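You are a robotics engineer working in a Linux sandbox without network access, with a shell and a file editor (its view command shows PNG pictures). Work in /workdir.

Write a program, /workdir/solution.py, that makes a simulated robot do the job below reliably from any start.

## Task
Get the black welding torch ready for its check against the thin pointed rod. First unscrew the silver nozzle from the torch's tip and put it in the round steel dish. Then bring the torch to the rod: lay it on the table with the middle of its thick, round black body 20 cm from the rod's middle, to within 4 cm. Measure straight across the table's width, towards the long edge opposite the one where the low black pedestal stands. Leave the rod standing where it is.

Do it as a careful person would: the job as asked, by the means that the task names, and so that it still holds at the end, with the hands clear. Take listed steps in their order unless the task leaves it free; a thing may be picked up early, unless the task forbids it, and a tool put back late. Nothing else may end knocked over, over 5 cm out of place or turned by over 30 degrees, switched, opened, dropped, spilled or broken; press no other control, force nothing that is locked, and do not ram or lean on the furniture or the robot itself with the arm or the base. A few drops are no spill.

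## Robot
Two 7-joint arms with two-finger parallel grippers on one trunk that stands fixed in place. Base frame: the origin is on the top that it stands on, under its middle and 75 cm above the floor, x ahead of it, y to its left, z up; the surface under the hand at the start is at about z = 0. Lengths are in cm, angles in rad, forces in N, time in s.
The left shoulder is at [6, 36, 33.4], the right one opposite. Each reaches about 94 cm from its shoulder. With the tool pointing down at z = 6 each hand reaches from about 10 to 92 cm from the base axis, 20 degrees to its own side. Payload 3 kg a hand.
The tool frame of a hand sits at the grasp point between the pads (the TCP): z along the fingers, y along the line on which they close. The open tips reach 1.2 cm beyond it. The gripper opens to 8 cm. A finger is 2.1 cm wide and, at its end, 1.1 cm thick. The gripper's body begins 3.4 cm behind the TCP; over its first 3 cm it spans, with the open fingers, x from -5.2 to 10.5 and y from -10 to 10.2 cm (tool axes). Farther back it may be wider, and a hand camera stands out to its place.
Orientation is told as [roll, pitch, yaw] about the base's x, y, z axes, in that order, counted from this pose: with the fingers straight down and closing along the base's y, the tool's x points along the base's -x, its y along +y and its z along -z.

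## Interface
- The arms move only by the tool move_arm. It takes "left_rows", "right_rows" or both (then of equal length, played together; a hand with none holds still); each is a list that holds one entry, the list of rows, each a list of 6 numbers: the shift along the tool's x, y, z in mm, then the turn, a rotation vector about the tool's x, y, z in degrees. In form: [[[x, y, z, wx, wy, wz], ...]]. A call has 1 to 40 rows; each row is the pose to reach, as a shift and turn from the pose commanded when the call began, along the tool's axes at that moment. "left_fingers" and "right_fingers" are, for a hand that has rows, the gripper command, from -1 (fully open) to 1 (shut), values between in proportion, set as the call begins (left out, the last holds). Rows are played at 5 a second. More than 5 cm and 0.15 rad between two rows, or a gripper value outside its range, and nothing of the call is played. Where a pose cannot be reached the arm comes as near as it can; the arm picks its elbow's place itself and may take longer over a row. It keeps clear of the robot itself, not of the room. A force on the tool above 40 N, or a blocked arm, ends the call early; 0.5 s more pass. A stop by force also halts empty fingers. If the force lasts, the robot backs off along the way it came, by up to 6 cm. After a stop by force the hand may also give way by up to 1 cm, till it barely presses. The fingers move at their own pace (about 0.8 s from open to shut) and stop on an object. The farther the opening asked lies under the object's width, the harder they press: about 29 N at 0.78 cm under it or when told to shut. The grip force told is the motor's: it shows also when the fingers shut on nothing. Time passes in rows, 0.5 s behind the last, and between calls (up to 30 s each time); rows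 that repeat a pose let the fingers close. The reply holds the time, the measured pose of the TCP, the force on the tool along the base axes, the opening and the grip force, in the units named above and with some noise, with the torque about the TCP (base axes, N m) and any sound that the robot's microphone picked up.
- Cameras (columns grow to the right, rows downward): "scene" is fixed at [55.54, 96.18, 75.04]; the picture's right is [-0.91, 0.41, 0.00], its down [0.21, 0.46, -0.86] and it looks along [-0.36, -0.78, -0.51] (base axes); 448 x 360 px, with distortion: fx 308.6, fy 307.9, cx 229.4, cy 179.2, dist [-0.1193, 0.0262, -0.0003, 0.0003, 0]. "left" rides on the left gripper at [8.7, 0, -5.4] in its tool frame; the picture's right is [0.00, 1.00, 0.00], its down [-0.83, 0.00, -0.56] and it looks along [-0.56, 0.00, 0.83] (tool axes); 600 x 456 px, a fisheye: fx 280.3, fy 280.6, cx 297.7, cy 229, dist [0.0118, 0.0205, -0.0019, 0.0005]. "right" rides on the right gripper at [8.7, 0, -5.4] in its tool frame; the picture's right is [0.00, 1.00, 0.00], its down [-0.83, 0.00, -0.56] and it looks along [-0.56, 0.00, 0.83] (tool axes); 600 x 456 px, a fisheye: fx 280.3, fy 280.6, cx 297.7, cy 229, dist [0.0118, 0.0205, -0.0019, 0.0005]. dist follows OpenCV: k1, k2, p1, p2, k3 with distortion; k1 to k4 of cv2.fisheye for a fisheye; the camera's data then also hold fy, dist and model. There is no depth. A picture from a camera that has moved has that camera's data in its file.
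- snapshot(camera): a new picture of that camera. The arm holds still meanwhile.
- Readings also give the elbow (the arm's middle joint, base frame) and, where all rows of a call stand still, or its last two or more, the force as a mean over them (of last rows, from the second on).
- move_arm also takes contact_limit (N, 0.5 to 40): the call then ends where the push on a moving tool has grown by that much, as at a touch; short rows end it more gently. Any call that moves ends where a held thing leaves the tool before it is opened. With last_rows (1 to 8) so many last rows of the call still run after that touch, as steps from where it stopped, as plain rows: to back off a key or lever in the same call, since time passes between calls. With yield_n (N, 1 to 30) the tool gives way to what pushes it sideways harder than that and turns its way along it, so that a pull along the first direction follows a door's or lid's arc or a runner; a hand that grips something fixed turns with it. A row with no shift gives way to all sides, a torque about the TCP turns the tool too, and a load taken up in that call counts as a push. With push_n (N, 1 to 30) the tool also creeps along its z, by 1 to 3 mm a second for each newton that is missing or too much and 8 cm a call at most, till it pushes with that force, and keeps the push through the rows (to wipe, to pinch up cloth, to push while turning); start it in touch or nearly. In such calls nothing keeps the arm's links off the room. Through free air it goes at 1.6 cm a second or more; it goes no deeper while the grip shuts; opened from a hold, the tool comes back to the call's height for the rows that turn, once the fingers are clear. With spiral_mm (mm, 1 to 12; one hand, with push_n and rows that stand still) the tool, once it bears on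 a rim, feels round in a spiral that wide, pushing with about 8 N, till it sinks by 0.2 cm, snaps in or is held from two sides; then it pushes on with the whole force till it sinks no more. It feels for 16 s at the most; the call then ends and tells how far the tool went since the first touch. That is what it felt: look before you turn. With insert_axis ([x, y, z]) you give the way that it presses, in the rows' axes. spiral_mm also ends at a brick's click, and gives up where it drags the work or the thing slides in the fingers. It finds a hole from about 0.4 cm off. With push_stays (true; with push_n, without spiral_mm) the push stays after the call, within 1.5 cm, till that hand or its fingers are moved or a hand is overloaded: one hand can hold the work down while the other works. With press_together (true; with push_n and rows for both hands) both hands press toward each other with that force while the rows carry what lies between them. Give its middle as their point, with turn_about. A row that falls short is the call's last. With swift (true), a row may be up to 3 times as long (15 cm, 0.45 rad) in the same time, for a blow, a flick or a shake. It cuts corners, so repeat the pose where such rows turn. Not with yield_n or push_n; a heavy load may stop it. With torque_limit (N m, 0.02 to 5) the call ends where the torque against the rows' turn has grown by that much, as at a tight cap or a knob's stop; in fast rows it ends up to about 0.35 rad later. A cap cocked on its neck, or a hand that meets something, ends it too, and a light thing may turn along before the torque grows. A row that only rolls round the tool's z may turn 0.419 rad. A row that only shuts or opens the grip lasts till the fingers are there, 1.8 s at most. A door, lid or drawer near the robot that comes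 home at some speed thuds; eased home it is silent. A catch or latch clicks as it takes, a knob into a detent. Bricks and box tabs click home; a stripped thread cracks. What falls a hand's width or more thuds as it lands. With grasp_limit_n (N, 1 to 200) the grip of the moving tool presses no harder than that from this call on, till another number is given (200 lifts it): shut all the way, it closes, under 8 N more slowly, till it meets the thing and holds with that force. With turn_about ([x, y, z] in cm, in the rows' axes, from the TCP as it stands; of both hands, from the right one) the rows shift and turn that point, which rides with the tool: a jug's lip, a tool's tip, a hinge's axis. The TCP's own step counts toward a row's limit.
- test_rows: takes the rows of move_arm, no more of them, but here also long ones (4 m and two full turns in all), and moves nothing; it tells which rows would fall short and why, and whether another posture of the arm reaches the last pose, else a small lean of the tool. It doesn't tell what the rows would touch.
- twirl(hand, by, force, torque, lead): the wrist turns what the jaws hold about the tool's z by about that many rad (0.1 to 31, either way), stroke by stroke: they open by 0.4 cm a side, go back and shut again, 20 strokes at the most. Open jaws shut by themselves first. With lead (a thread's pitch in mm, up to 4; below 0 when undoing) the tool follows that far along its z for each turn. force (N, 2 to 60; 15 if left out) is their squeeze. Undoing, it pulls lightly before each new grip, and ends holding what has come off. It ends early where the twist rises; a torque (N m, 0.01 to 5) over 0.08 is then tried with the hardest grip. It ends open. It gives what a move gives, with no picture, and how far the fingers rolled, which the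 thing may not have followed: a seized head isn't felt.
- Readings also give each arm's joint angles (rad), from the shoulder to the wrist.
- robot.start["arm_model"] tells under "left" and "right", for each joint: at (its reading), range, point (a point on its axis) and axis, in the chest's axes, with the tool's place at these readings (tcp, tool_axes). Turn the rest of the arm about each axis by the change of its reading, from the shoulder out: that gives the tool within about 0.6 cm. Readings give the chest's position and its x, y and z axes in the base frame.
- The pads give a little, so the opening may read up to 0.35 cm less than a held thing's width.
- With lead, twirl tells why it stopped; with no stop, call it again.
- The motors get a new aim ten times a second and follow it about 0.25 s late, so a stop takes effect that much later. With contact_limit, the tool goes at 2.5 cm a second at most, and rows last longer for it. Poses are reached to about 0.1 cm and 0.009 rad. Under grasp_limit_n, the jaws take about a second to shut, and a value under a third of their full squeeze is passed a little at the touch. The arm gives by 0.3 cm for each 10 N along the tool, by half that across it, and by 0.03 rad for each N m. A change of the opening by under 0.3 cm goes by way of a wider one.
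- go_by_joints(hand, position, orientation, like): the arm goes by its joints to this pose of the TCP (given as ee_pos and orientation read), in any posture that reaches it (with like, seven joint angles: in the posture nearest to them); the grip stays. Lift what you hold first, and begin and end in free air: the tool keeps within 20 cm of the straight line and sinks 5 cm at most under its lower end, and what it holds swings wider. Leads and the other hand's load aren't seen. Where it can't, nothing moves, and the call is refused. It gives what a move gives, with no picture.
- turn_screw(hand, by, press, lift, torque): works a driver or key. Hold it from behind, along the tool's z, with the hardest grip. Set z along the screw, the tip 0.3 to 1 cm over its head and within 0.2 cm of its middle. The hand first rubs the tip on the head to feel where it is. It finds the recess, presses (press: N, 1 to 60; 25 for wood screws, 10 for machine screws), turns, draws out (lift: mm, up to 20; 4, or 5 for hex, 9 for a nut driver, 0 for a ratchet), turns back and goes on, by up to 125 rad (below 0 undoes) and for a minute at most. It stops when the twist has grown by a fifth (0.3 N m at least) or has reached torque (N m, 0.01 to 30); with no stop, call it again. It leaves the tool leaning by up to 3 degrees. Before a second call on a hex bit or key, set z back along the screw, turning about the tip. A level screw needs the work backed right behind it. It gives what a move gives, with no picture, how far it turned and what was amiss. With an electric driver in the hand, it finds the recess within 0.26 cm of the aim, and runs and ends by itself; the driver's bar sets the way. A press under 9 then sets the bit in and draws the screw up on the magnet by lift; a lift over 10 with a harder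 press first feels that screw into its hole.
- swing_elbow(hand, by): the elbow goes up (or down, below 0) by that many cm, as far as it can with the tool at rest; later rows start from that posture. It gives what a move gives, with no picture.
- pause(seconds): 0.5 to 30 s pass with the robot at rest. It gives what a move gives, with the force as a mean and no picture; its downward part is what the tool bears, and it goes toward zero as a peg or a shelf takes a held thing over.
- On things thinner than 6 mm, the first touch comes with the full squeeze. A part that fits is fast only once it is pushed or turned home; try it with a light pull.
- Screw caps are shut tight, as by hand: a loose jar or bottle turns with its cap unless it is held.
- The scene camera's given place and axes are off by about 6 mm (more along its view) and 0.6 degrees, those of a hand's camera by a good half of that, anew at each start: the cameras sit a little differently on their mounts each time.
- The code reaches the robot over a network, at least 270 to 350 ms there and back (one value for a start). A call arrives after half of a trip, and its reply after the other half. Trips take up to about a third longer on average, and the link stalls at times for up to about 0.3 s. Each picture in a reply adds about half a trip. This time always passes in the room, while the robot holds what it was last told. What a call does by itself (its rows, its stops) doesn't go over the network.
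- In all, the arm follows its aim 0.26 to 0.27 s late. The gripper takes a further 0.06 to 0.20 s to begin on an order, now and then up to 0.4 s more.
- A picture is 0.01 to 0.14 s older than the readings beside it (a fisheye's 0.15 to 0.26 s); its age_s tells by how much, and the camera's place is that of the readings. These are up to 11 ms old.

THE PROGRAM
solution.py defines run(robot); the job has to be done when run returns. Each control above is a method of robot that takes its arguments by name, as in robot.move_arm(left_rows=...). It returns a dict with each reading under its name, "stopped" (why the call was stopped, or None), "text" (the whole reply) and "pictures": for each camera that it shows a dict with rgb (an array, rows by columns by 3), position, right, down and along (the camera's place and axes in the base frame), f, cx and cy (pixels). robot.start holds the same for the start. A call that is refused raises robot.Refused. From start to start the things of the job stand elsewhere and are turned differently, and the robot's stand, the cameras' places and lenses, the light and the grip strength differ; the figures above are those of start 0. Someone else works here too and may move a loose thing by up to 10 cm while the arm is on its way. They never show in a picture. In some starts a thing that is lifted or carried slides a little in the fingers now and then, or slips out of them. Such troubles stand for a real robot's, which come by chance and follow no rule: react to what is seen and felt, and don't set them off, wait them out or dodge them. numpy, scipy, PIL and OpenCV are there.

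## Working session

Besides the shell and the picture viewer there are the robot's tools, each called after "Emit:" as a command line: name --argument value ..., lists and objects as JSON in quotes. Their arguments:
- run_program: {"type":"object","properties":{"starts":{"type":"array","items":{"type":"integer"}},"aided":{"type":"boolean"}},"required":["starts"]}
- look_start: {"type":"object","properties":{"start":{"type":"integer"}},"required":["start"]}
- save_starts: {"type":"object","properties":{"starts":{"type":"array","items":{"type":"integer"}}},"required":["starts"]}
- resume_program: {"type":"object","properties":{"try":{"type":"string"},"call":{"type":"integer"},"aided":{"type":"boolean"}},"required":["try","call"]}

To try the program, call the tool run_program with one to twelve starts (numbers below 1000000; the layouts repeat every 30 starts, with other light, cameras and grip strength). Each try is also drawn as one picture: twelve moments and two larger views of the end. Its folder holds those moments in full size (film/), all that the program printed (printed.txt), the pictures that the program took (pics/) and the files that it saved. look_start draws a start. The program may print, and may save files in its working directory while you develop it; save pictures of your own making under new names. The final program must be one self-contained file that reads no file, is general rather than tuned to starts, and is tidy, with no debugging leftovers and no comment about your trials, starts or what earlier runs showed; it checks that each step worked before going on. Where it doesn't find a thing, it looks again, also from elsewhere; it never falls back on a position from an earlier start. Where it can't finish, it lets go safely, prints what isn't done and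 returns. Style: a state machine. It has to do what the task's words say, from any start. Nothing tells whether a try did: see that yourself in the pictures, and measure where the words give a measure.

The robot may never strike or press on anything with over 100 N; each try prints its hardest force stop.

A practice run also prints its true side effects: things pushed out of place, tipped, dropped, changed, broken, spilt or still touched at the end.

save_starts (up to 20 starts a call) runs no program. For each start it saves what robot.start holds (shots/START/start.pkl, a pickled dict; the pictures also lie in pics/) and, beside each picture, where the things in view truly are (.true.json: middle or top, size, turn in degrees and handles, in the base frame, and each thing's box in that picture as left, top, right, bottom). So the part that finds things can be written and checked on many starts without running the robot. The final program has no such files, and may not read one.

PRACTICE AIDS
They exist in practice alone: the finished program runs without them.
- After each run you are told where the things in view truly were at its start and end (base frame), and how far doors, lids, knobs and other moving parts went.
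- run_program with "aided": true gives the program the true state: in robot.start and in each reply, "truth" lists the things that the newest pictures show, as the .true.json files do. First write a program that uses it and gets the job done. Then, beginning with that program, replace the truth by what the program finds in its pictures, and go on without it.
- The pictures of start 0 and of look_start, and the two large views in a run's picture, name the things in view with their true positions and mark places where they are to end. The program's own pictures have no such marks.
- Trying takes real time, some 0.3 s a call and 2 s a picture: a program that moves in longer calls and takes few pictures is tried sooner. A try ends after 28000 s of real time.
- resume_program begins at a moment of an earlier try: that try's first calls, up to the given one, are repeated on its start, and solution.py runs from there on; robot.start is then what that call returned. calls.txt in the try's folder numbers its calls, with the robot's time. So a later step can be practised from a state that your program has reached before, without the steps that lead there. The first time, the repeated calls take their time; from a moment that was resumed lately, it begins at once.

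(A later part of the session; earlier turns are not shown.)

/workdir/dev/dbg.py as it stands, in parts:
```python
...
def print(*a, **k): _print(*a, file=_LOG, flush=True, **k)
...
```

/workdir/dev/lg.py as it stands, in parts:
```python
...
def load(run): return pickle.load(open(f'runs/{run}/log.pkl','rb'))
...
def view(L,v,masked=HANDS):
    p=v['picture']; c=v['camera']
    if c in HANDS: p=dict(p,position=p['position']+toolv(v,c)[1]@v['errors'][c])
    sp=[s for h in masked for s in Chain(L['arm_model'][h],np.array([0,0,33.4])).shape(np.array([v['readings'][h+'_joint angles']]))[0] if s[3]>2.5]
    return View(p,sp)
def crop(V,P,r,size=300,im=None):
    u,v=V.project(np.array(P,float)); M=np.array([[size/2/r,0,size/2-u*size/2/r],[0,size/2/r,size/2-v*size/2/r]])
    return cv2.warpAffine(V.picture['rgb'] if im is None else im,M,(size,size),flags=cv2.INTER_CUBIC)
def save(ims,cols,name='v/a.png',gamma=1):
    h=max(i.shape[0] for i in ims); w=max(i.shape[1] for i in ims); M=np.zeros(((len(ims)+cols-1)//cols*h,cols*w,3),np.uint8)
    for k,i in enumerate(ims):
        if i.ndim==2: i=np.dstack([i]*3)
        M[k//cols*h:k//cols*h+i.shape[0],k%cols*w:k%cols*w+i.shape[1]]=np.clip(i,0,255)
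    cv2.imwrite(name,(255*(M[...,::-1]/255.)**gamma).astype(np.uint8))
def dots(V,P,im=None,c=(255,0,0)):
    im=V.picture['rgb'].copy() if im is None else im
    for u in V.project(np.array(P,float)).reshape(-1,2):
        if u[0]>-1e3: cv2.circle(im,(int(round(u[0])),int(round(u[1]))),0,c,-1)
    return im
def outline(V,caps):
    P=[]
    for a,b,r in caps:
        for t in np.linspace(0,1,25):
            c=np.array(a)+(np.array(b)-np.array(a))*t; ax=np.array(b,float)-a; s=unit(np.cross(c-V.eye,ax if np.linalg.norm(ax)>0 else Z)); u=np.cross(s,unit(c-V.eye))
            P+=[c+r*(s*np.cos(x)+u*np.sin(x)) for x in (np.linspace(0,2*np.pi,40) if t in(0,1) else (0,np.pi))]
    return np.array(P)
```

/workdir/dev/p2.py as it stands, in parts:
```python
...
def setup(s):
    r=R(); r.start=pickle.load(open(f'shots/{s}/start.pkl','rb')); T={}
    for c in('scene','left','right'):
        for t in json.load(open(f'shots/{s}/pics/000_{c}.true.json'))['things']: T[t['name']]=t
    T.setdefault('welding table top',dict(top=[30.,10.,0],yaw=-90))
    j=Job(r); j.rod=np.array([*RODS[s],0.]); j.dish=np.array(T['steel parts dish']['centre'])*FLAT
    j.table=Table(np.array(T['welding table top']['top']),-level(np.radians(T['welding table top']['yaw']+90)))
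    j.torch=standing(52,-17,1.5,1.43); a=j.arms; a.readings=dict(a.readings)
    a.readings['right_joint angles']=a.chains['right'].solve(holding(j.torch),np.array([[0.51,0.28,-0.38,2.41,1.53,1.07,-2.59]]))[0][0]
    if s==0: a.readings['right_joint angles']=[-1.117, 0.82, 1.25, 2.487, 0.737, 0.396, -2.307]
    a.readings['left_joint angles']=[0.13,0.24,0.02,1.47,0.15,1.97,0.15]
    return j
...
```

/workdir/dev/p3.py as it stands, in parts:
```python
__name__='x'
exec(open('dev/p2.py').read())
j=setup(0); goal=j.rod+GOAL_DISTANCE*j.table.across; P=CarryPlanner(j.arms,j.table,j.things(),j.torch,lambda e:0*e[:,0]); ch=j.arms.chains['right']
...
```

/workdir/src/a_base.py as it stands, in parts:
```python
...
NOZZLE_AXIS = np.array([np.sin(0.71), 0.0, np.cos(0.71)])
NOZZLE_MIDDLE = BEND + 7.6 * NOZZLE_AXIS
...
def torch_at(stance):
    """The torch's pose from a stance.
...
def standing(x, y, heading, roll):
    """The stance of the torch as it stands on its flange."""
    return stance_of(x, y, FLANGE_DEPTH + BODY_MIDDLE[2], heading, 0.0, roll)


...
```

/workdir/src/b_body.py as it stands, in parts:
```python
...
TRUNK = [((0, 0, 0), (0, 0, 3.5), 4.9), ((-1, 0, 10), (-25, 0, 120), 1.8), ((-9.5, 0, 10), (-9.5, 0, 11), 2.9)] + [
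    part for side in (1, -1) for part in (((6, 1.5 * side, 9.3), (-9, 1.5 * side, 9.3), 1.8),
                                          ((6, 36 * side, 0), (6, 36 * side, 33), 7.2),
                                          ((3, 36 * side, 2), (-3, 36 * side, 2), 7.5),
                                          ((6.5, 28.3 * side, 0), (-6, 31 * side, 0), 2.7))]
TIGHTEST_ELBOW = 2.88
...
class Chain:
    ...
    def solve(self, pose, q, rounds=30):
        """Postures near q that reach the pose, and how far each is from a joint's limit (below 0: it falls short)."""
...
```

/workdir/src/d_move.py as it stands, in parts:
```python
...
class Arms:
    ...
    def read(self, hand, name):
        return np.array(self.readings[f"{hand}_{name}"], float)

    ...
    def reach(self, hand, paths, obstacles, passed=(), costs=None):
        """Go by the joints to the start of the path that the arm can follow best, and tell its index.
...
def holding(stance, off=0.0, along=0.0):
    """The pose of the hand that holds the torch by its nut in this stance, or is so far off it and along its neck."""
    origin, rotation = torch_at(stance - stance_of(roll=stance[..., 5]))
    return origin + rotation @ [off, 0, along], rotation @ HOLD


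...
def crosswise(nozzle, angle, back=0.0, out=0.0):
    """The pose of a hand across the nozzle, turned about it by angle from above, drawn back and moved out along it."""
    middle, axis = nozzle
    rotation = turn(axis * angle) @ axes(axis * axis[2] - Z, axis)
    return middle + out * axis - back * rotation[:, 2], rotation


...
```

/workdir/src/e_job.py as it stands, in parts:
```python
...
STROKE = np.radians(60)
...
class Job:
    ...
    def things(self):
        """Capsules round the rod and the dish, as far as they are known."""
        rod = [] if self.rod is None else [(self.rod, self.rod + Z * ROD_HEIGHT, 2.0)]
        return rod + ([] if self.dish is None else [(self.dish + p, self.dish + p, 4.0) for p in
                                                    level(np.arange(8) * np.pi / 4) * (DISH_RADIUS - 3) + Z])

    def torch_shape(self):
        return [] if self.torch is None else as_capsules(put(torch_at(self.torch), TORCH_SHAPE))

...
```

Emit:
run_program --starts '[0,6,7,8,9,10,11,12]' --aided true

```text
start 0: the program ran to its end; ended at 306 s after 139 calls; force stops 0; side effects: torch is still touched; picture: runs/054_start0/film.png
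truly, at the start (base frame, cm): welding torch middle [48.3, -3.2, 3.9], turned 26.0 degrees; gas nozzle middle [34.1, 4.6, 1.1], turned 26.0 degrees; steel parts dish middle [20.8, 23.2, 2.1], turned 100.0 degrees; welding table top top [7.1, 7.1, 0.0], turned -45.0 degrees
truly, at the end (base frame, cm): welding torch middle [-5.9, -12.9, 4.3], turned 23.0 degrees; gas nozzle middle [20.1, 20.5, 2.4], turned -78.0 degrees; steel parts dish middle [20.8, 23.2, 2.1], turned 100.0 degrees; welding table top top [7.1, 7.1, 0.0], turned -45.0 degrees; thin pointed rod middle [15.5, -5.9, 6.9], turned -33.0 degrees
EXC Trouble("the right hand's load does not come to rest on the table")
    REFUSED 99 go_by_joints it found no way there; nothing moved
    REFUSED 100 go_by_joints it found no way there; nothing moved
    REFUSED 101 go_by_joints it found no way there; nothing moved
    REFUSED 102 go_by_joints it found no way there; nothing moved
  TROUBLE the right hand's load does not come to rest on the table

start 6: the program ran to its end; ended at 282 s after 124 calls; force stops 0; side effects: none; picture: runs/054_start6/film.png
truly, at the start (base frame, cm): welding torch middle [51.9, -26.4, 3.9], turned -19.0 degrees; gas nozzle middle [47.4, -10.9, 1.1], turned -19.0 degrees; steel parts dish middle [43.0, 18.5, 2.1], turned 103.0 degrees; welding table top top [30.0, 10.0, 0.0], turned -90.0 degrees; contact tip middle [45.4, 19.1, 1.7], turned -167.0 degrees; contact tip middle [43.8, 18.7, 1.7], turned -162.0 degrees; contact tip middle [42.1, 18.3, 1.7], turned -157.0 degrees; contact tip middle [40.5, 17.9, 1.7], turned -152.0 degrees; thin pointed rod middle [31.1, 4.1, 6.9], turned -78.0 degrees
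truly, at the end (base frame, cm): welding torch middle [11.7, -4.4, 3.8], turned 159.0 degrees; gas nozzle middle [43.5, 15.6, 2.4], turned -75.0 degrees; steel parts dish middle [43.0, 18.5, 2.1], turned 103.0 degrees; welding table top top [30.0, 10.0, 0.0], turned -90.0 degrees; thin pointed rod middle [31.1, 4.1, 6.9], turned -78.0 degrees; contact tip middle [40.5, 17.9, 1.7], turned -152.0 degrees; contact tip middle [42.1, 18.3, 1.7], turned -157.0 degrees; contact tip middle [43.8, 18.7, 1.7], turned -162.0 degrees; contact tip middle [45.4, 19.1, 1.7], turned -167.0 degrees
== check call 121 t 280.6
    check [11.95  4.74  4.9  -1.31  1.76  1.61  0.  ] 0.6 [31.   4.2  0. ] [0.95 0.54 4.9 ]

start 7: the program ran to its end; ended at 30 s after 16 calls; force stops 0; side effects: torch is still touched; picture: runs/054_start7/film.png
truly, at the start (base frame, cm): welding torch middle [51.9, -26.4, 3.9], turned -19.0 degrees; gas nozzle middle [47.4, -10.9, 1.1], turned -19.0 degrees; steel parts dish middle [55.3, 32.3, 2.1], turned 152.0 degrees; contact tip middle [54.1, 30.0, 1.7], turned -103.0 degrees; contact tip middle [54.9, 31.5, 1.7], turned -108.0 degrees; contact tip middle [55.7, 33.0, 1.7], turned -113.0 degrees; contact tip middle [56.5, 34.5, 1.7], turned -118.0 degrees; thin pointed rod middle [37.5, 3.0, 6.9], turned -78.0 degrees
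truly, at the end (base frame, cm): welding torch middle [51.9, -26.4, 3.9], turned -19.0 degrees; gas nozzle middle [47.3, -10.9, 1.1], turned -19.0 degrees; steel parts dish middle [55.3, 32.3, 2.1], turned 152.0 degrees; welding table top top [30.0, 10.0, 0.0], turned -90.0 degrees; thin pointed rod middle [37.5, 3.0, 6.9], turned -78.0 degrees; contact tip middle [54.1, 30.0, 1.7], turned -103.0 degrees; contact tip middle [54.9, 31.5, 1.7], turned -108.0 degrees; contact tip middle [55.7, 33.0, 1.7], turned -113.0 degrees; contact tip middle [56.5, 34.5, 1.7], turned -118.0 degrees
EXC Trouble("the right hand missed the torch's nut")
  TROUBLE the right hand missed the torch's nut

start 8: the program ran to its end; ended at 270 s after 125 calls; force stops 0; side effects: none; picture: runs/054_start8/film.png
truly, at the start (base frame, cm): welding torch middle [51.9, -21.4, 3.9], turned -19.0 degrees; gas nozzle middle [47.4, -5.9, 1.1], turned -19.0 degrees; steel parts dish middle [42.9, 43.0, 2.1], turned 178.0 degrees; welding table top top [30.0, 15.0, 0.0], turned -90.0 degrees; thin pointed rod middle [31.0, -11.7, 6.9], turned -78.0 degrees; contact tip middle [42.8, 40.4, 1.7], turned -77.0 degrees; contact tip middle [42.9, 42.1, 1.7], turned -82.0 degrees; contact tip middle [42.9, 43.8, 1.7], turned -87.0 degrees; contact tip middle [43.0, 45.5, 1.7], turned -92.0 degrees
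truly, at the end (base frame, cm): welding torch middle [19.0, -7.7, 3.8], turned -85.0 degrees; gas nozzle middle [46.1, 42.4, 2.4], turned -5.0 degrees; steel parts dish middle [42.9, 43.0, 2.1], turned 178.0 degrees; welding table top top [30.0, 15.0, 0.0], turned -90.0 degrees; thin pointed rod middle [31.0, -11.7, 6.9], turned -78.0 degrees
== check call 122 t 268.1
    check [ 10.9  -11.52   4.9    0.82   1.76   1.41   0.  ] 0.72 [ 31.  -11.2   0. ] [-0.1  -0.32  4.9 ]

start 9: the program ran to its end; ended at 220 s after 102 calls; force stops 0; side effects: torch is still touched; torch/cap is still touched; tip is still touched; picture: runs/054_start9/film.png
truly, at the start (base frame, cm): welding torch middle [51.9, -26.4, 3.9], turned -19.0 degrees; gas nozzle middle [47.4, -10.9, 1.1], turned -19.0 degrees; steel parts dish middle [60.2, 2.4, 2.1], turned -84.0 degrees; welding table top top [30.0, 10.0, 0.0], turned -90.0 degrees; contact tip middle [62.8, 2.7, 1.7], turned 21.0 degrees; contact tip middle [61.1, 2.5, 1.7], turned 16.0 degrees; contact tip middle [59.4, 2.3, 1.7], turned 11.0 degrees; contact tip middle [57.7, 2.1, 1.7], turned 6.0 degrees
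truly, at the end (base frame, cm): welding torch middle [55.7, -17.6, 14.9], turned -9.0 degrees; gas nozzle middle [59.7, -0.6, 3.1], turned -85.0 degrees; steel parts dish middle [60.2, 2.4, 2.1], turned -84.0 degrees; welding table top top [30.0, 10.0, 0.0], turned -90.0 degrees; contact tip middle [59.4, 2.3, 1.7], turned 11.0 degrees; contact tip middle [61.1, 2.5, 1.7], turned 16.0 degrees; contact tip middle [57.7, 2.1, 1.7], turned 6.0 degrees; contact tip middle [62.8, 2.7, 1.7], turned 21.0 degrees; thin pointed rod middle [28.8, 14.4, 6.9], turned -78.0 degrees
EXC Trouble("the left arm was stopped: stopped in row 12 (left hand): the force on the tool changed by as much as was asked; the commanded pose now lies on the row's line, as far along as the tool got")
  TROUBLE the left arm was stopped: stopped in row 12 (left hand): the force on the tool changed by as much as was asked; the comm

start 10: the program ran to its end; ended at 274 s after 125 calls; force stops 0; side effects: none; picture: runs/054_start10/film.png
truly, at the start (base frame, cm): welding torch middle [51.9, -31.4, 3.9], turned -19.0 degrees; gas nozzle middle [47.4, -15.9, 1.1], turned -19.0 degrees; steel parts dish middle [40.3, 37.4, 2.1], turned -74.0 degrees; welding table top top [30.0, 5.0, 0.0], turned -90.0 degrees; thin pointed rod middle [39.9, -1.8, 6.9], turned -78.0 degrees
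truly, at the end (base frame, cm): welding torch middle [24.5, 5.0, 3.8], turned -50.0 degrees; gas nozzle middle [40.7, 34.1, 2.4], turned -74.0 degrees; steel parts dish middle [40.3, 37.4, 2.1], turned -74.0 degrees; welding table top top [30.0, 5.0, 0.0], turned -90.0 degrees; thin pointed rod middle [39.9, -1.8, 6.9], turned -78.0 degrees; contact tip middle [37.9, 36.7, 1.7], turned 16.0 degrees; contact tip middle [39.5, 37.2, 1.7], turned 21.0 degrees; contact tip middle [41.2, 37.7, 1.7], turned 26.0 degrees; contact tip middle [42.8, 38.1, 1.7], turned 31.0 degrees
== check call 122 t 272.7
    check [19.83 -2.85  4.9   1.41  1.76  1.4   0.  ] 0.77 [40.2 -2.2  0. ] [-0.37 -0.65  4.9 ]

start 11: the program ran to its end; ended at 249 s after 114 calls; force stops 0; side effects: torch was dropped, not set down; picture: runs/054_start11/film.png
truly, at the start (base frame, cm): welding torch middle [51.9, -31.4, 3.9], turned -19.0 degrees; gas nozzle middle [47.4, -15.9, 1.1], turned -19.0 degrees; steel parts dish middle [50.8, 13.8, 2.1], turned -68.0 degrees; welding table top top [30.0, 5.0, 0.0], turned -90.0 degrees; contact tip middle [53.2, 14.8, 1.7], turned 37.0 degrees; contact tip middle [51.6, 14.1, 1.7], turned 32.0 degrees; contact tip middle [50.1, 13.5, 1.7], turned 27.0 degrees; contact tip middle [48.5, 12.8, 1.7], turned 22.0 degrees; thin pointed rod middle [37.6, -1.1, 6.9], turned -78.0 degrees
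truly, at the end (base frame, cm): welding torch middle [47.4, -2.0, 5.4], turned -93.0 degrees; gas nozzle middle [51.4, 10.4, 2.4], turned -70.0 degrees; steel parts dish middle [50.8, 13.8, 2.1], turned -68.0 degrees; welding table top top [30.0, 5.0, 0.0], turned -90.0 degrees; thin pointed rod middle [37.6, -1.1, 6.9], turned -78.0 degrees; contact tip middle [48.5, 12.8, 1.7], turned 22.0 degrees; contact tip middle [50.1, 13.5, 1.7], turned 27.0 degrees; contact tip middle [51.6, 14.1, 1.7], turned 32.0 degrees; contact tip middle [53.2, 14.8, 1.7], turned 37.0 degrees
EXC Trouble('the right arm was stopped: stopped in row 23 (right hand): the held thing left the tool; the commanded pose is now the measured one')
    SOUND 114 heard: thud
  TROUBLE the right arm was stopped: stopped in row 23 (right hand): the held thing left the tool; the commanded pose is now the m

start 12: the program ran to its end; ended at 291 s after 127 calls; force stops 0; side effects: none; picture: runs/054_start12/film.png
truly, at the start (base frame, cm): welding torch middle [46.9, -26.4, 3.9], turned -19.0 degrees; gas nozzle middle [42.4, -10.9, 1.1], turned -19.0 degrees; steel parts dish middle [56.0, 31.8, 2.1], turned -65.0 degrees; welding table top top [25.0, 10.0, 0.0], turned -90.0 degrees; contact tip middle [53.7, 30.8, 1.7], turned 25.0 degrees; contact tip middle [55.3, 31.5, 1.7], turned 30.0 degrees; contact tip middle [56.8, 32.2, 1.7], turned 35.0 degrees; contact tip middle [58.4, 32.9, 1.7], turned 40.0 degrees; thin pointed rod middle [25.8, -13.5, 6.9], turned -78.0 degrees
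truly, at the end (base frame, cm): welding torch middle [15.1, -13.0, 3.8], turned -111.0 degrees; gas nozzle middle [57.1, 28.9, 2.4], turned -65.0 degrees; steel parts dish middle [56.0, 31.8, 2.1], turned -65.0 degrees; welding table top top [25.0, 10.0, 0.0], turned -90.0 degrees; thin pointed rod middle [25.8, -13.5, 6.9], turned -78.0 degrees; contact tip middle [53.7, 30.8, 1.7], turned 25.0 degrees; contact tip middle [55.3, 31.5, 1.7], turned 30.0 degrees; contact tip middle [56.8, 32.2, 1.7], turned 35.0 degrees; contact tip middle [58.4, 32.9, 1.7], turned 40.0 degrees
== check call 124 t 289.0
    check [  6.07 -12.73   4.9    0.36   1.76   1.5    0.  ] 0.66 [ 26. -13.   0.] [0.07 0.27 4.9 ]
```

```bash
cd /workdir && f(){ grep -v -E "pull|mount|drawn|^Traceback|File |\^\^|^$" runs/054_start$1/log.txt | cut -c1-${3:-170} | sed -n "/$2/,\$p" | head -${4:-40}; }; echo 0; f 0 "== place_nozzle" 250; echo 7; f 7 "== take_torch" 170 12; echo 11; f 11 "== take_torch" 250 50
```

```text
0
== place_nozzle call 98 t 207.8
    reach left 6 margin 0.45 room 6.3 [-0.04  0.93  0.57  1.33  1.32  1.53  1.73] [-0.84 -0.85  1.51  2.43  0.62  1.58  1.56]
    REFUSED 99 go_by_joints it found no way there; nothing moved
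    reach left 5 margin 0.46 room 5.4 [-0.04  0.93  0.57  1.33  1.32  1.53  1.73] [-0.85 -0.89  1.51  2.42  0.64  1.6   0.86]
    REFUSED 100 go_by_joints it found no way there; nothing moved
    reach left 6 margin 0.44 room 9.2 [-0.04  0.93  0.57  1.33  1.32  1.53  1.73] [-0.83 -0.73  1.51  2.44  0.54  1.51  1.64]
    REFUSED 101 go_by_joints it found no way there; nothing moved
    reach left 4 margin 0.42 room 8.1 [-0.04  0.93  0.57  1.33  1.32  1.53  1.73] [-0.78 -0.42  1.48  2.46  0.33  1.39  0.49]
    REFUSED 102 go_by_joints it found no way there; nothing moved
    reach left 3 margin 0.41 room 4.9 [-0.04  0.93  0.57  1.33  1.32  1.53  1.73] [-0.45 -0.1   1.16  2.47  0.08  1.33 -0.17]
      TRUE gas nozzle [31.  14.6 19.7] -128.0 54
    dish [20.89 23.21  0.  ] 0.94 0.27
    copper 389.72 0.03 0.15
    reach left 5 margin 0.07 room 4.0 [-0.35 -0.09  1.06  2.48  0.06  1.33 -0.15] [-1.28 -0.77  1.74  2.29  0.65  1.71  0.23]
      TRUE gas nozzle [34.1 16.4 17.4] -72.0 54
      TRUE gas nozzle [20.1 20.5  2.4] -78.0 90
== lay_torch call 112 t 228.2
    reach left 3 margin 0.49 room 10.9 [-1.3  -0.74  1.75  2.29  0.63  1.7   0.26] [-0.57 -0.77  0.74  2.39  0.61  1.64 -0.11]
    reach left 3 margin 1.16 room 17.5 [-0.53 -0.74  0.71  2.39  0.58  1.62 -0.08] [-0.31  0.27  0.54  1.48  0.06  1.96  0.23]
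    rod 0.86 0.33
    carry [[51.5, -4.3, 18.5, 3.0, 1.4], [25.5, -14.1, 36.2, 3.1, 1.1], [-3.6, -18.3, 36.6, 2.9, 1.8]] [  0.56 -19.47   4.9    2.69   1.76   1.54   0.  ] score -10.38 178
    test every row is in reach
    lifted [  0.1  -0.5 -13.1] [ 0.01 -0.02  0.01] 3.62
    carried [  0.6  -0.6 -11.9] [ 0.02 -0.73  0.04] 3.62
      TRUE welding torch [-10.5 -13.1  35.1] 34.0 92
    0
    stop 125 move_arm stopped in row 11 (right hand): the force on the tool changed by as much as was asked; the
    touched [-0.66 -0.07  4.89] [ -1.8   1.8 -12.8]
      bear [ -1.8   1.8 -12.8] [ -5.76 -16.81   8.59]
      bear [ -1.5   2.6 -10.8] [ -5.79 -16.86   8.27]
      bear [ -1.4   2.2 -10.5] [ -5.74 -16.83   8.03]
      bear [ -2.1   2.  -10.9] [ -5.72 -16.83   7.63]
      bear [ -0.3   0.6 -12.1] [ -5.76 -16.79   7.33]
      bear [ -1.2   1.  -12.1] [ -5.71 -16.79   6.91]
      bear [ -0.1   1.8 -11. ] [ -5.8  -16.85   6.68]
      bear [ -0.5   0.1 -12.9] [ -5.86 -16.83   6.22]
      bear [ -0.6   0.8 -12.3] [ -5.8  -16.82   5.94]
      bear [ -2.5   1.1 -10.7] [ -5.77 -16.82   5.64]
      bear [ -1.1   1.5 -11.5] [ -5.76 -16.81   5.37]
      bear [ -1.5   2.1 -11.3] [ -5.73 -16.81   5.03]
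7
== take_torch call 9 t 11.2
    reach right 0 margin 0.35 room 11.2 [-0.17  0.25  0.37  1.48  0.09  1.96  0.2 ] [-0.26 -0.12  0.91  2.53 -0.75  1.03 -0.84]
    close [ 51.99 -35.74   4.9    1.97   1.76   1.5    0.  ] 0.65
    closer [ 51.97 -35.72   4.9    1.96   1.76   1.5    0.  ] 0.59
    at nut [-0.03 -0.03  0.1 ] [-0.6 -0.4 -1.8]
    shut [ 0.31  0.05 -0.53] 5.35 31.3
  TROUBLE the right hand missed the torch's nut
    try: _run(_Spy(robot))
    Job(robot).run()
    state = state()
    try: return f(self, *a, **k)
    raise Trouble("the right hand missed the torch's nut")
11
== take_torch call 9 t 11.0
    reach right 0 margin 0.25 room 11.7 [-0.18  0.26  0.38  1.47  0.09  1.96  0.2 ] [ 0.5  -0.17  0.04  2.63 -0.92  1.01 -0.83]
    close [ 51.78 -40.56   4.9    1.96   1.76   1.53   0.  ] 0.62
    closer [ 51.78 -40.53   4.9    1.96   1.76   1.56   0.  ] 0.56
    at nut [-0.04  0.08 -0.06] [0.  0.6 0. ]
    shut [ 0.34 -0.5  -0.23] 3.63 36.6
== stand_torch call 16 t 30.7
    carry [[52.1, -35.6, 10.5, 1.6, 1.6], [50.5, -29.7, 10.5, 1.6, 1.2], [51.4, -17.8, 10.2, 1.5, 0.0]] [ 52.   -16.99   6.65   1.49   0.     1.56   0.  ] score -2.36 300
    test every row is in reach
    lifted [  0.5   0.4 -12.6] [-0.03 -0.64  0.02] 3.62
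    carried [ -0.6   1.7 -11.8] [ 0.01  0.07 -0.01] 3.62
      TRUE welding torch [ 54.9 -18.3  18.5] -8.0 43
      TRUE gas nozzle [ 56.5 -19.5  34.8] -8.0 43
    0
    stop 21 move_arm stopped in row 15 (right hand): the force on the tool changed by as much as was asked; the
    touched [-0.08  0.05  0.18] [  0.7  -0.1 -12.4]
      bear [  0.7  -0.1 -12.4] [ 51.92 -16.94  13.23]
      bear [-0.7  2.6  0.2] [ 51.99 -16.82  13.19]
      bear [-1.9  3.9  3.7] [ 52.01 -16.77  13.17]
== meet_nozzle call 23 t 57.9
    reach left 4 margin 0.44 room 5.7 [-0.06  0.25  0.24  1.47  0.12  1.97  0.18] [-0.    1.08  0.37  1.24  1.38  1.82  1.57]
      TRUE welding torch [ 55.5 -17.4  14.9] -10.0 43
      TRUE gas nozzle [ 57.2 -18.7  31.2] -10.0 43
    nozzle (array([ 57.09, -18.73,  31.09]), array([ 0.66, -0.21,  0.72])) prior (array([ 56.93, -17.43,  31.31]), array([ 0.65, -0.06,  0.76])) 0.78
== loosen call 34 t 75.8
== unscrew call 46 t 97.7
    stop 79 move_arm stopped in row 4 (left hand): the force on the tool changed by as much as was asked; the c
    stop 84 move_arm stopped in row 4 (left hand): the force on the tool changed by as much as was asked; the c
    stop 89 move_arm stopped in row 4 (left hand): the force on the tool changed by as much as was asked; the c
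    off after 10
== place_nozzle call 96 t 206.5
    reach left 5 margin 0.54 room 6.8 [0.05 1.13 0.59 0.98 1.21 1.62 1.91] [-0.06 -0.01  0.52  2.34  0.01  0.81  1.24]
      TRUE gas nozzle [50.5 13.3 24. ] -45.0 88
    dish [50.93 13.88  0.  ] 0.89 0.39
    copper 394.48 0.03 0.14
    reach left 3 margin 0.56 room 6.4 [ 0.02 -0.02  0.43  2.34  0.01  0.81  1.24] [ 0.01  0.08  0.49  2.29 -0.05  0.79  0.88]
      TRUE gas nozzle [51.2 10.9 22.5] -69.0 88
      TRUE gas nozzle [51.4 10.4  2.4] -70.0 90
== lay_torch call 106 t 223.4
    reach left 3 margin 0.47 room 15.7 [ 0.04  0.08  0.47  2.29 -0.05  0.79  0.89] [-0.18 -0.6   0.46  2.41  0.42  1.51  0.1 ]
    reach left 3 margin 1.16 room 17.8 [-0.16 -0.6   0.45  2.41  0.41  1.5   0.1 ] [-0.1   0.25  0.28  1.47  0.1   1.97  0.19]
    rod 0.67 0.26
    carry [[52.9, -15.4, 19.2, 1.2, 0.8], [25.4, -14.3, 19.7, 1.1, 1.6], [23.3, -0.4, 16.4, 1.4, 1.8]] [17.76 -0.91  4.9   1.47  1.76  1.56  0.  ] score -4.07 278
    test every row is in reach
    lifted [  0.5  -0.3 -12.2] [ 0.02 -0.   -0.03] 3.63
    stop 114 move_arm stopped in row 23 (right hand): the held thing left the tool; the commanded pose is now th
    SOUND 114 heard: thud
  TROUBLE the right arm was stopped: stopped in row 23 (right hand): the held thing left the tool; the commanded pose is now the measured one
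    try: _run(_Spy(robot))
    Job(robot).run()
```

View /workdir/runs/054_start11/film.png

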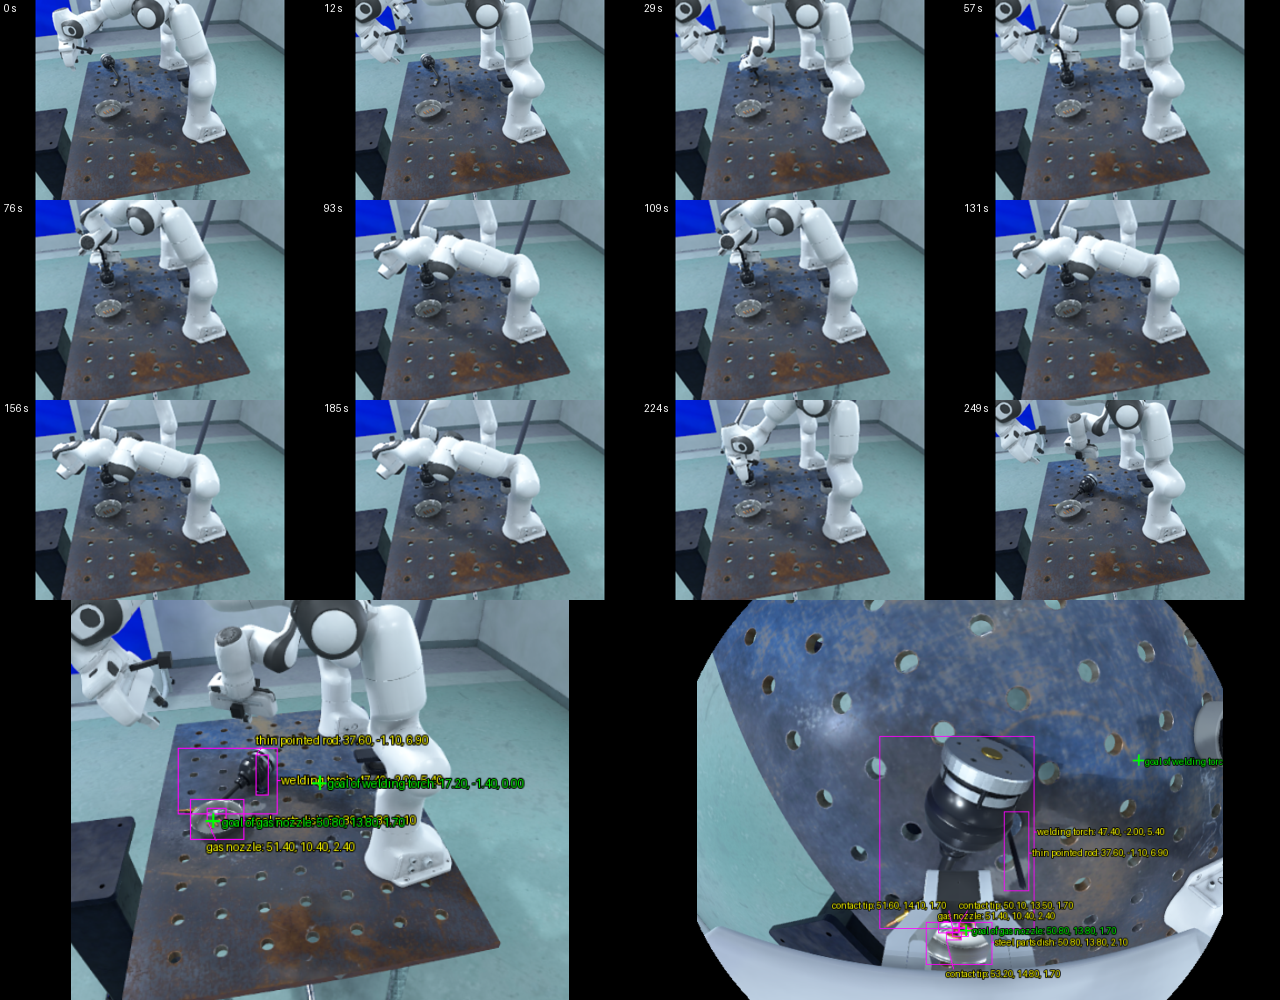

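View /workdir/runs/054_start0/film.png

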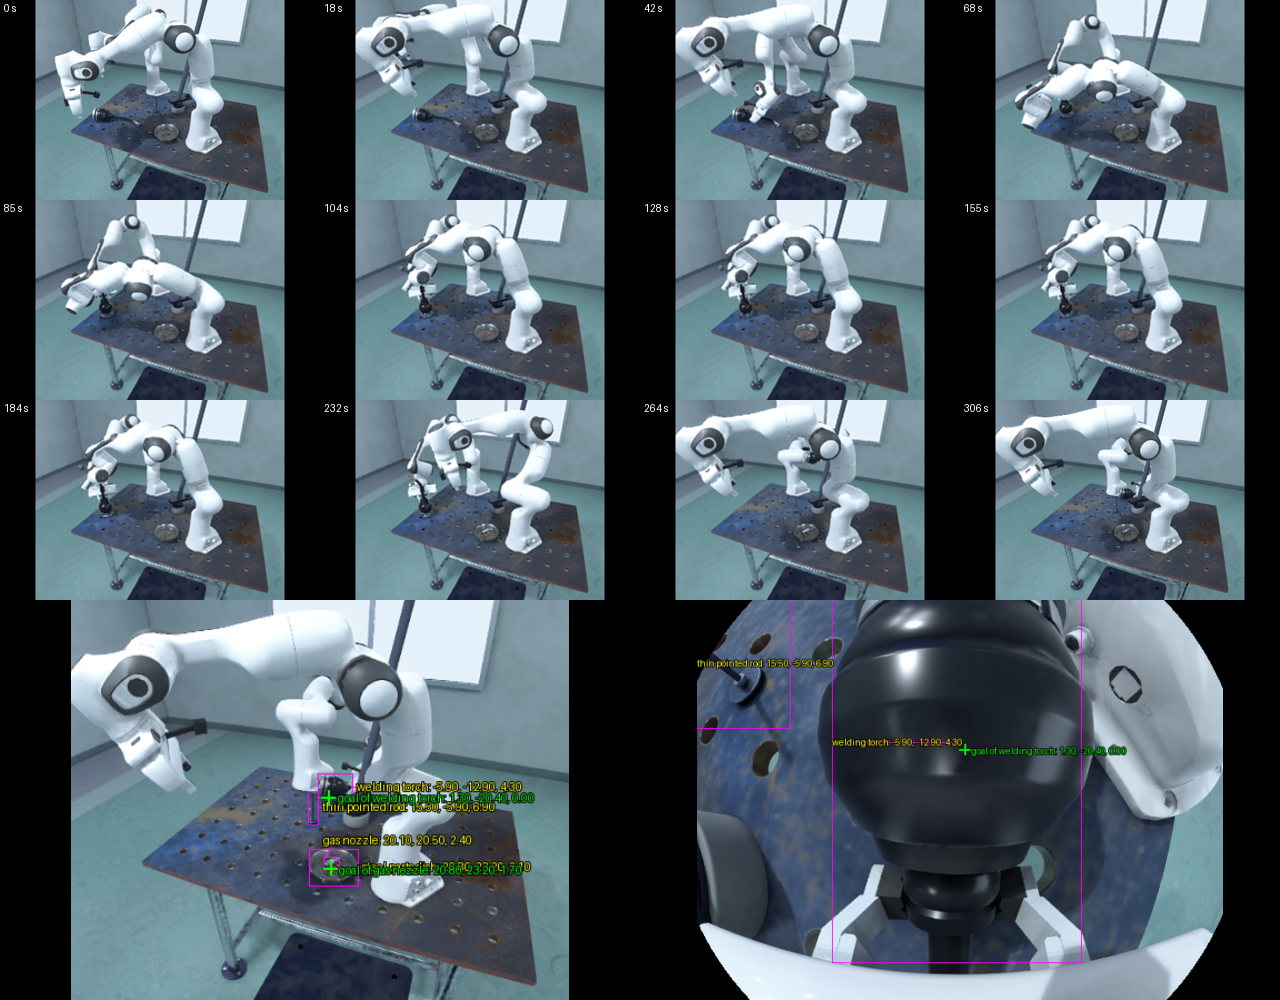

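```bash
cd /workdir && for s in 6 8 9 10 12; do echo "## $s"; grep -E "touched|carried|lifted|shut|bear" runs/054_start$s/log.txt | cut -c1-100; done
```

```text
## 6
    shut [-3.91  4.34 -3.49] 3.62 25.4
    lifted [ -0.7  -1.1 -13.6] [-0.04 -0.62 -0.04] 3.62
    carried [  0.4  -1.  -13.4] [-0.01 -0.02  0.05] 3.62
    touched [-0.11 -0.05 -0.11] [ -0.1   0.9 -12.6]
      bear [ -0.1   0.9 -12.6] [ 51.89 -17.05  12.94]
      bear [-4.5  0.5 -0.2] [ 51.82 -17.    12.88]
      bear [-3.6  0.4  4.8] [ 51.81 -16.99  12.88]
    lifted [ -0.1  -0.8 -12.6] [-0.03 -0.04 -0.01] 3.64
    carried [ -0.4  -0.1 -12.7] [ 0.02 -0.75  0.04] 3.64
    touched [-0.05 -0.12 -0.02] [ -0.3   0.2 -12. ]
      bear [ -0.3   0.2 -12. ] [14.32 -1.31  3.68]
      bear [-0.5 -2.2 -2. ] [14.36 -1.38  3.5 ]
## 8
    shut [-1.18  3.31 -2.34] 3.63 22.9
    lifted [  0.5  -0.1 -12.7] [-0.04 -0.63 -0.01] 3.63
    carried [ -0.4  -0.6 -13.9] [-0.02 -0.09  0.04] 3.63
    touched [ 0.02  0.12 -0.13] [  0.5   0.1 -12.7]
      bear [  0.5   0.1 -12.7] [ 52.01 -16.88  12.92]
      bear [-3.2  2.7  0.9] [ 51.97 -16.8   12.91]
      bear [-4.5  2.3  3.7] [ 51.96 -16.79  12.91]
    lifted [ -0.4  -0.6 -12.8] [ 0.02  0.01 -0.05] 3.61
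    carried [  0.1   0.1 -12.5] [ 0.   -0.77 -0.03] 3.61
    touched [0.1  0.02 0.26] [  0.8  -0.1 -10.5]
      bear [  0.8  -0.1 -10.5] [15.34 -6.44  3.96]
      bear [ 0.3  0.6 -3.8] [15.35 -6.45  3.9 ]
      bear [0.1 0.5 0.4] [15.36 -6.43  3.87]
## 9
    shut [-3.51  3.85 -3.23] 3.62 21.8
    lifted [ -0.6  -0.3 -12.9] [-0.09 -0.6  -0.01] 3.62
    carried [  0.1   0.2 -13.4] [-0.03 -0.05  0.02] 3.62
    touched [ 0.04  0.19 -0.09] [  0.5  -0.2 -13.1]
      bear [  0.5  -0.2 -13.1] [ 52.07 -16.85  12.96]
      bear [-1.9  1.4 -0.7] [ 51.99 -16.75  12.91]
      bear [-3.3  0.4  4.1] [ 51.96 -16.73  12.9 ]
## 10
    shut [-2.65  2.28 -4.09] 3.62 33.4
    lifted [ -0.3  -0.1 -11.6] [-0.02 -0.62 -0.04] 3.62
    carried [  1.    1.  -11.8] [-0.01 -0.04 -0.03] 3.62
    touched [-0.03  0.02 -0.11] [  0.4   0.5 -12.4]
      bear [  0.4   0.5 -12.4] [ 51.96 -16.97  12.94]
      bear [-2.4  2.  -1.5] [ 51.96 -16.88  12.91]
      bear [-4.7  2.9  5.6] [ 51.96 -16.88  12.91]
    lifted [ -0.3  -0.4 -11.9] [ 0.02 -0.03 -0.02] 3.61
    carried [ -0.7   1.1 -12.2] [ 0.03 -0.75  0.01] 3.61
    touched [-0.    0.03 -0.02] [-0.1  0.  -9.9]
      bear [-0.1  0.  -9.9] [20.81  3.69  3.68]
      bear [-0.3  1.  -3.1] [20.82  3.72  3.63]
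      bear [ 0.  -0.5 -2.4] [20.8   3.71  3.62]
## 12
    shut [-1.13  2.23 -1.6 ] 3.62 29.5
    lifted [  0.8  -0.6 -12.1] [-0.02 -0.62 -0.04] 3.62
    carried [ -0.4   0.9 -12.6] [0.   0.01 0.01] 3.62
    touched [0.04 0.03 0.01] [  0.1  -0.2 -12.6]
      bear [  0.1  -0.2 -12.6] [ 52.04 -16.97  13.06]
      bear [ 0.3  3.3 -0.9] [ 51.98 -16.9   13.03]
      bear [-0.1  5.6  7.5] [ 51.95 -16.86  13.01]
      bear [-1.   5.5  5.1] [ 51.98 -16.88  13.02]
    lifted [  0.2  -0.4 -12.2] [ 0.01 -0.   -0.01] 3.62
    carried [ -0.4   0.2 -11.8] [-0.04 -0.75  0.1 ] 3.62
    touched [0.06 0.06 0.31] [ 0.7  1.6 -9.1]
      bear [ 0.7  1.6 -9.1] [11.87 -9.83  4.01]
      bear [ 2.6  2.1 -4.7] [11.92 -9.89  3.93]
      bear [ 1.1  0.7 -2.6] [11.94 -9.87  3.89]
      bear [ 2.5  1.9 -0.5] [11.95 -9.9   3.89]
```

```bash
cd /workdir && cat > dev/t8.py <<'E'
exec(open('dev/lg.py').read())
L=load('054_start0'); ims=[]
caps=[c for c in TRUNK if c[0][1]<-20]
for v in [L['views'][k] for k in (1,3,-1)]:
    V=view(L,v); print(v['n'],v['camera'],V.eye)
    im=dots(V,outline(V,caps))
    ims.append(crop(V,(4,-32,6),110,500,im))
save(ims,3)
E
python3 dev/t8.py
```

```text
4 right [ 30.28 -19.75  45.99]
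8 right [ 52.26 -25.74  51.86]
122 right [ -7.51 -17.82  44.56]
```

View /workdir/v/a.png

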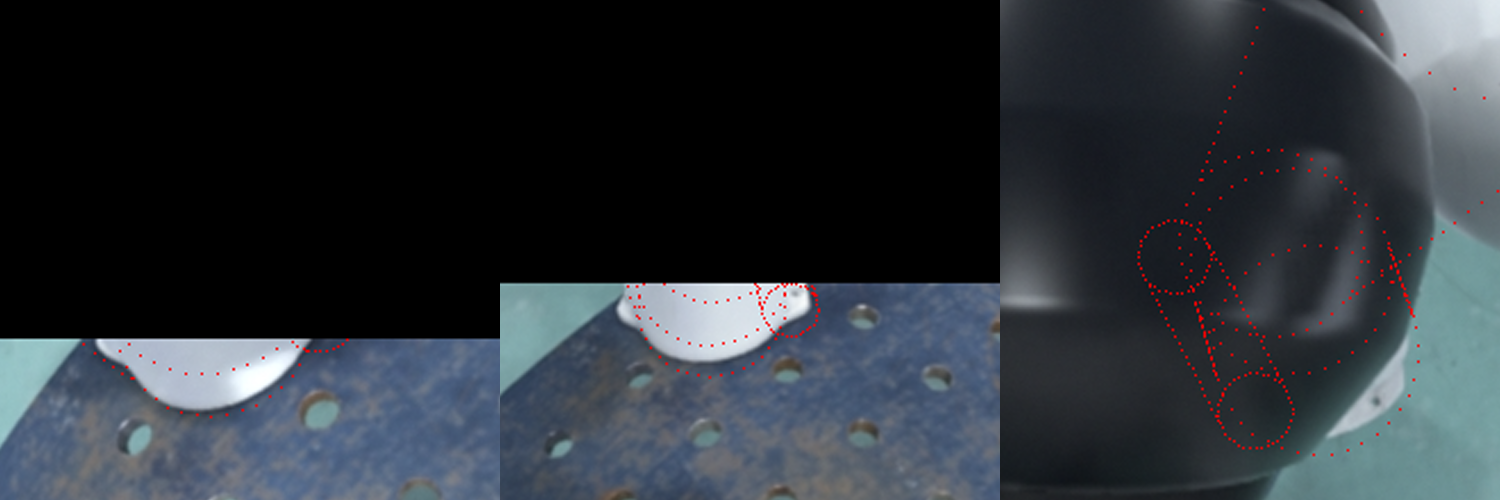

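```bash
cd /workdir && python3 - <<'E'
s=open('src/b_body.py').read()
s=s.replace("((6.5, 28.3 * side, 0), (-6, 31 * side, 0), 2.7))]","((6.5, 28.3 * side, 0), (-6, 31 * side, 0), 2.7),\n                                          ((6.5, 28.6 * side, 0), (6, 31 * side, 15), 2.2))]")
open('src/b_body.py','w').write(s)
E
cat > dev/w3.py <<'E'
__name__='x'
exec(open('dev/p2.py').read())
j=setup(3); a=j.arms
class Fake:
    Refused=KeyError
    def go_by_joints(s,**k): return dict(a.readings,stopped=None)
a.robot=Fake(); out=[]
def DBG(*x):
    if x[0]=='reach': out.append('%d %s'%(x[2],x[3][7:].replace('room ','')))
for spot in ((52,-17),(47,-20),(46,-15),(44,-24)):
  line=[]
  for roll in (1.43,2.2,3.1,-2.2,-1.43,-0.7,0,0.7):
    j.torch=standing(*spot,1.5,roll); q,m=a.chains['right'].solve(holding(j.torch),np.array([[0.51,0.28,-0.38,2.41,1.53,1.07,-2.59]])); a.readings['right_joint angles']=q[0]
    torch=torch_at(j.torch); nozzle = torch[0] + torch[1] @ NOZZLE_MIDDLE, torch[1] @ NOZZLE_AXIS
    starts = np.radians([-105, 45, -90, 30, -120, 60, -75, 15])
    paths = [[crosswise(nozzle, start + STROKE * turned, back, out) for turned, back, out in ((0, 20, 0), (0, 10, 0), (1, 10, 0), (1, 0, 0), (0, 0, 0), (0.5, 0, 8), (0.2, 12, 6))] for start in starts]
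    try: a.reach('left',paths,j.things(),j.torch_shape()); line.append('%.1f: %s'%(roll,out[-1]))
    except Trouble: line.append('%.1f: -'%roll)
  print(spot,'R %.2f'%m[0],' | '.join(line))
E
python3 dev/w3.py
```

```text
(52, -17) R 0.48 1.4: 0 0.34 4.6 | 2.2: - | 3.1: - | -2.2: - | -1.4: 1 0.46 3.1 | -0.7: - | 0.0: - | 0.7: -
(47, -20) R 0.32 1.4: 4 0.43 4.9 | 2.2: - | 3.1: - | -2.2: - | -1.4: 3 0.53 1.9 | -0.7: - | 0.0: - | 0.7: 6 0.11 0.7
(46, -15) R 0.31 1.4: 4 0.48 4.9 | 2.2: 0 0.03 1.6 | 3.1: - | -2.2: 5 0.52 5.4 | -1.4: 7 0.46 1.1 | -0.7: - | 0.0: - | 0.7: 6 0.18 0.8
(44, -24) R 0.23 1.4: 4 0.45 4.7 | 2.2: - | 3.1: - | -2.2: - | -1.4: 3 0.47 1.7 | -0.7: - | 0.0: - | 0.7: 6 0.03 0.5
```

```bash
cd /workdir && cat > dev/t8.py <<'E'
exec(open('dev/lg.py').read())
ims=[]
for r in ('054_start6','054_start8','054_start10','054_start12','054_start0'):
    L=load(r)
    for v in L['views']:
        T={t['name']:t for t in v['truth'] or []}
        if 'gas nozzle' in T and (v['n'] in (4,8) or (v['camera']=='left' and T['gas nozzle']['centre'][2]<3 and v['n']>20)):
            ims.append(crop(view(L,v),T['gas nozzle']['centre'],45,240))
    ims=ims[:len(ims)//5*5] if len(ims)%5<3 else ims+[ims[0]*0]*(5-len(ims)%5)
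save(ims,5); print(T['gas nozzle'])
E
python3 dev/t8.py
```

```text
{'name': 'gas nozzle', 'centre': [20.1, 20.5, 2.4], 'size': [2.0, 2.0, 5.2], 'yaw': -78.0, 'tilt': 90, 'foot_top_z': [1.0, 3.7]}
```

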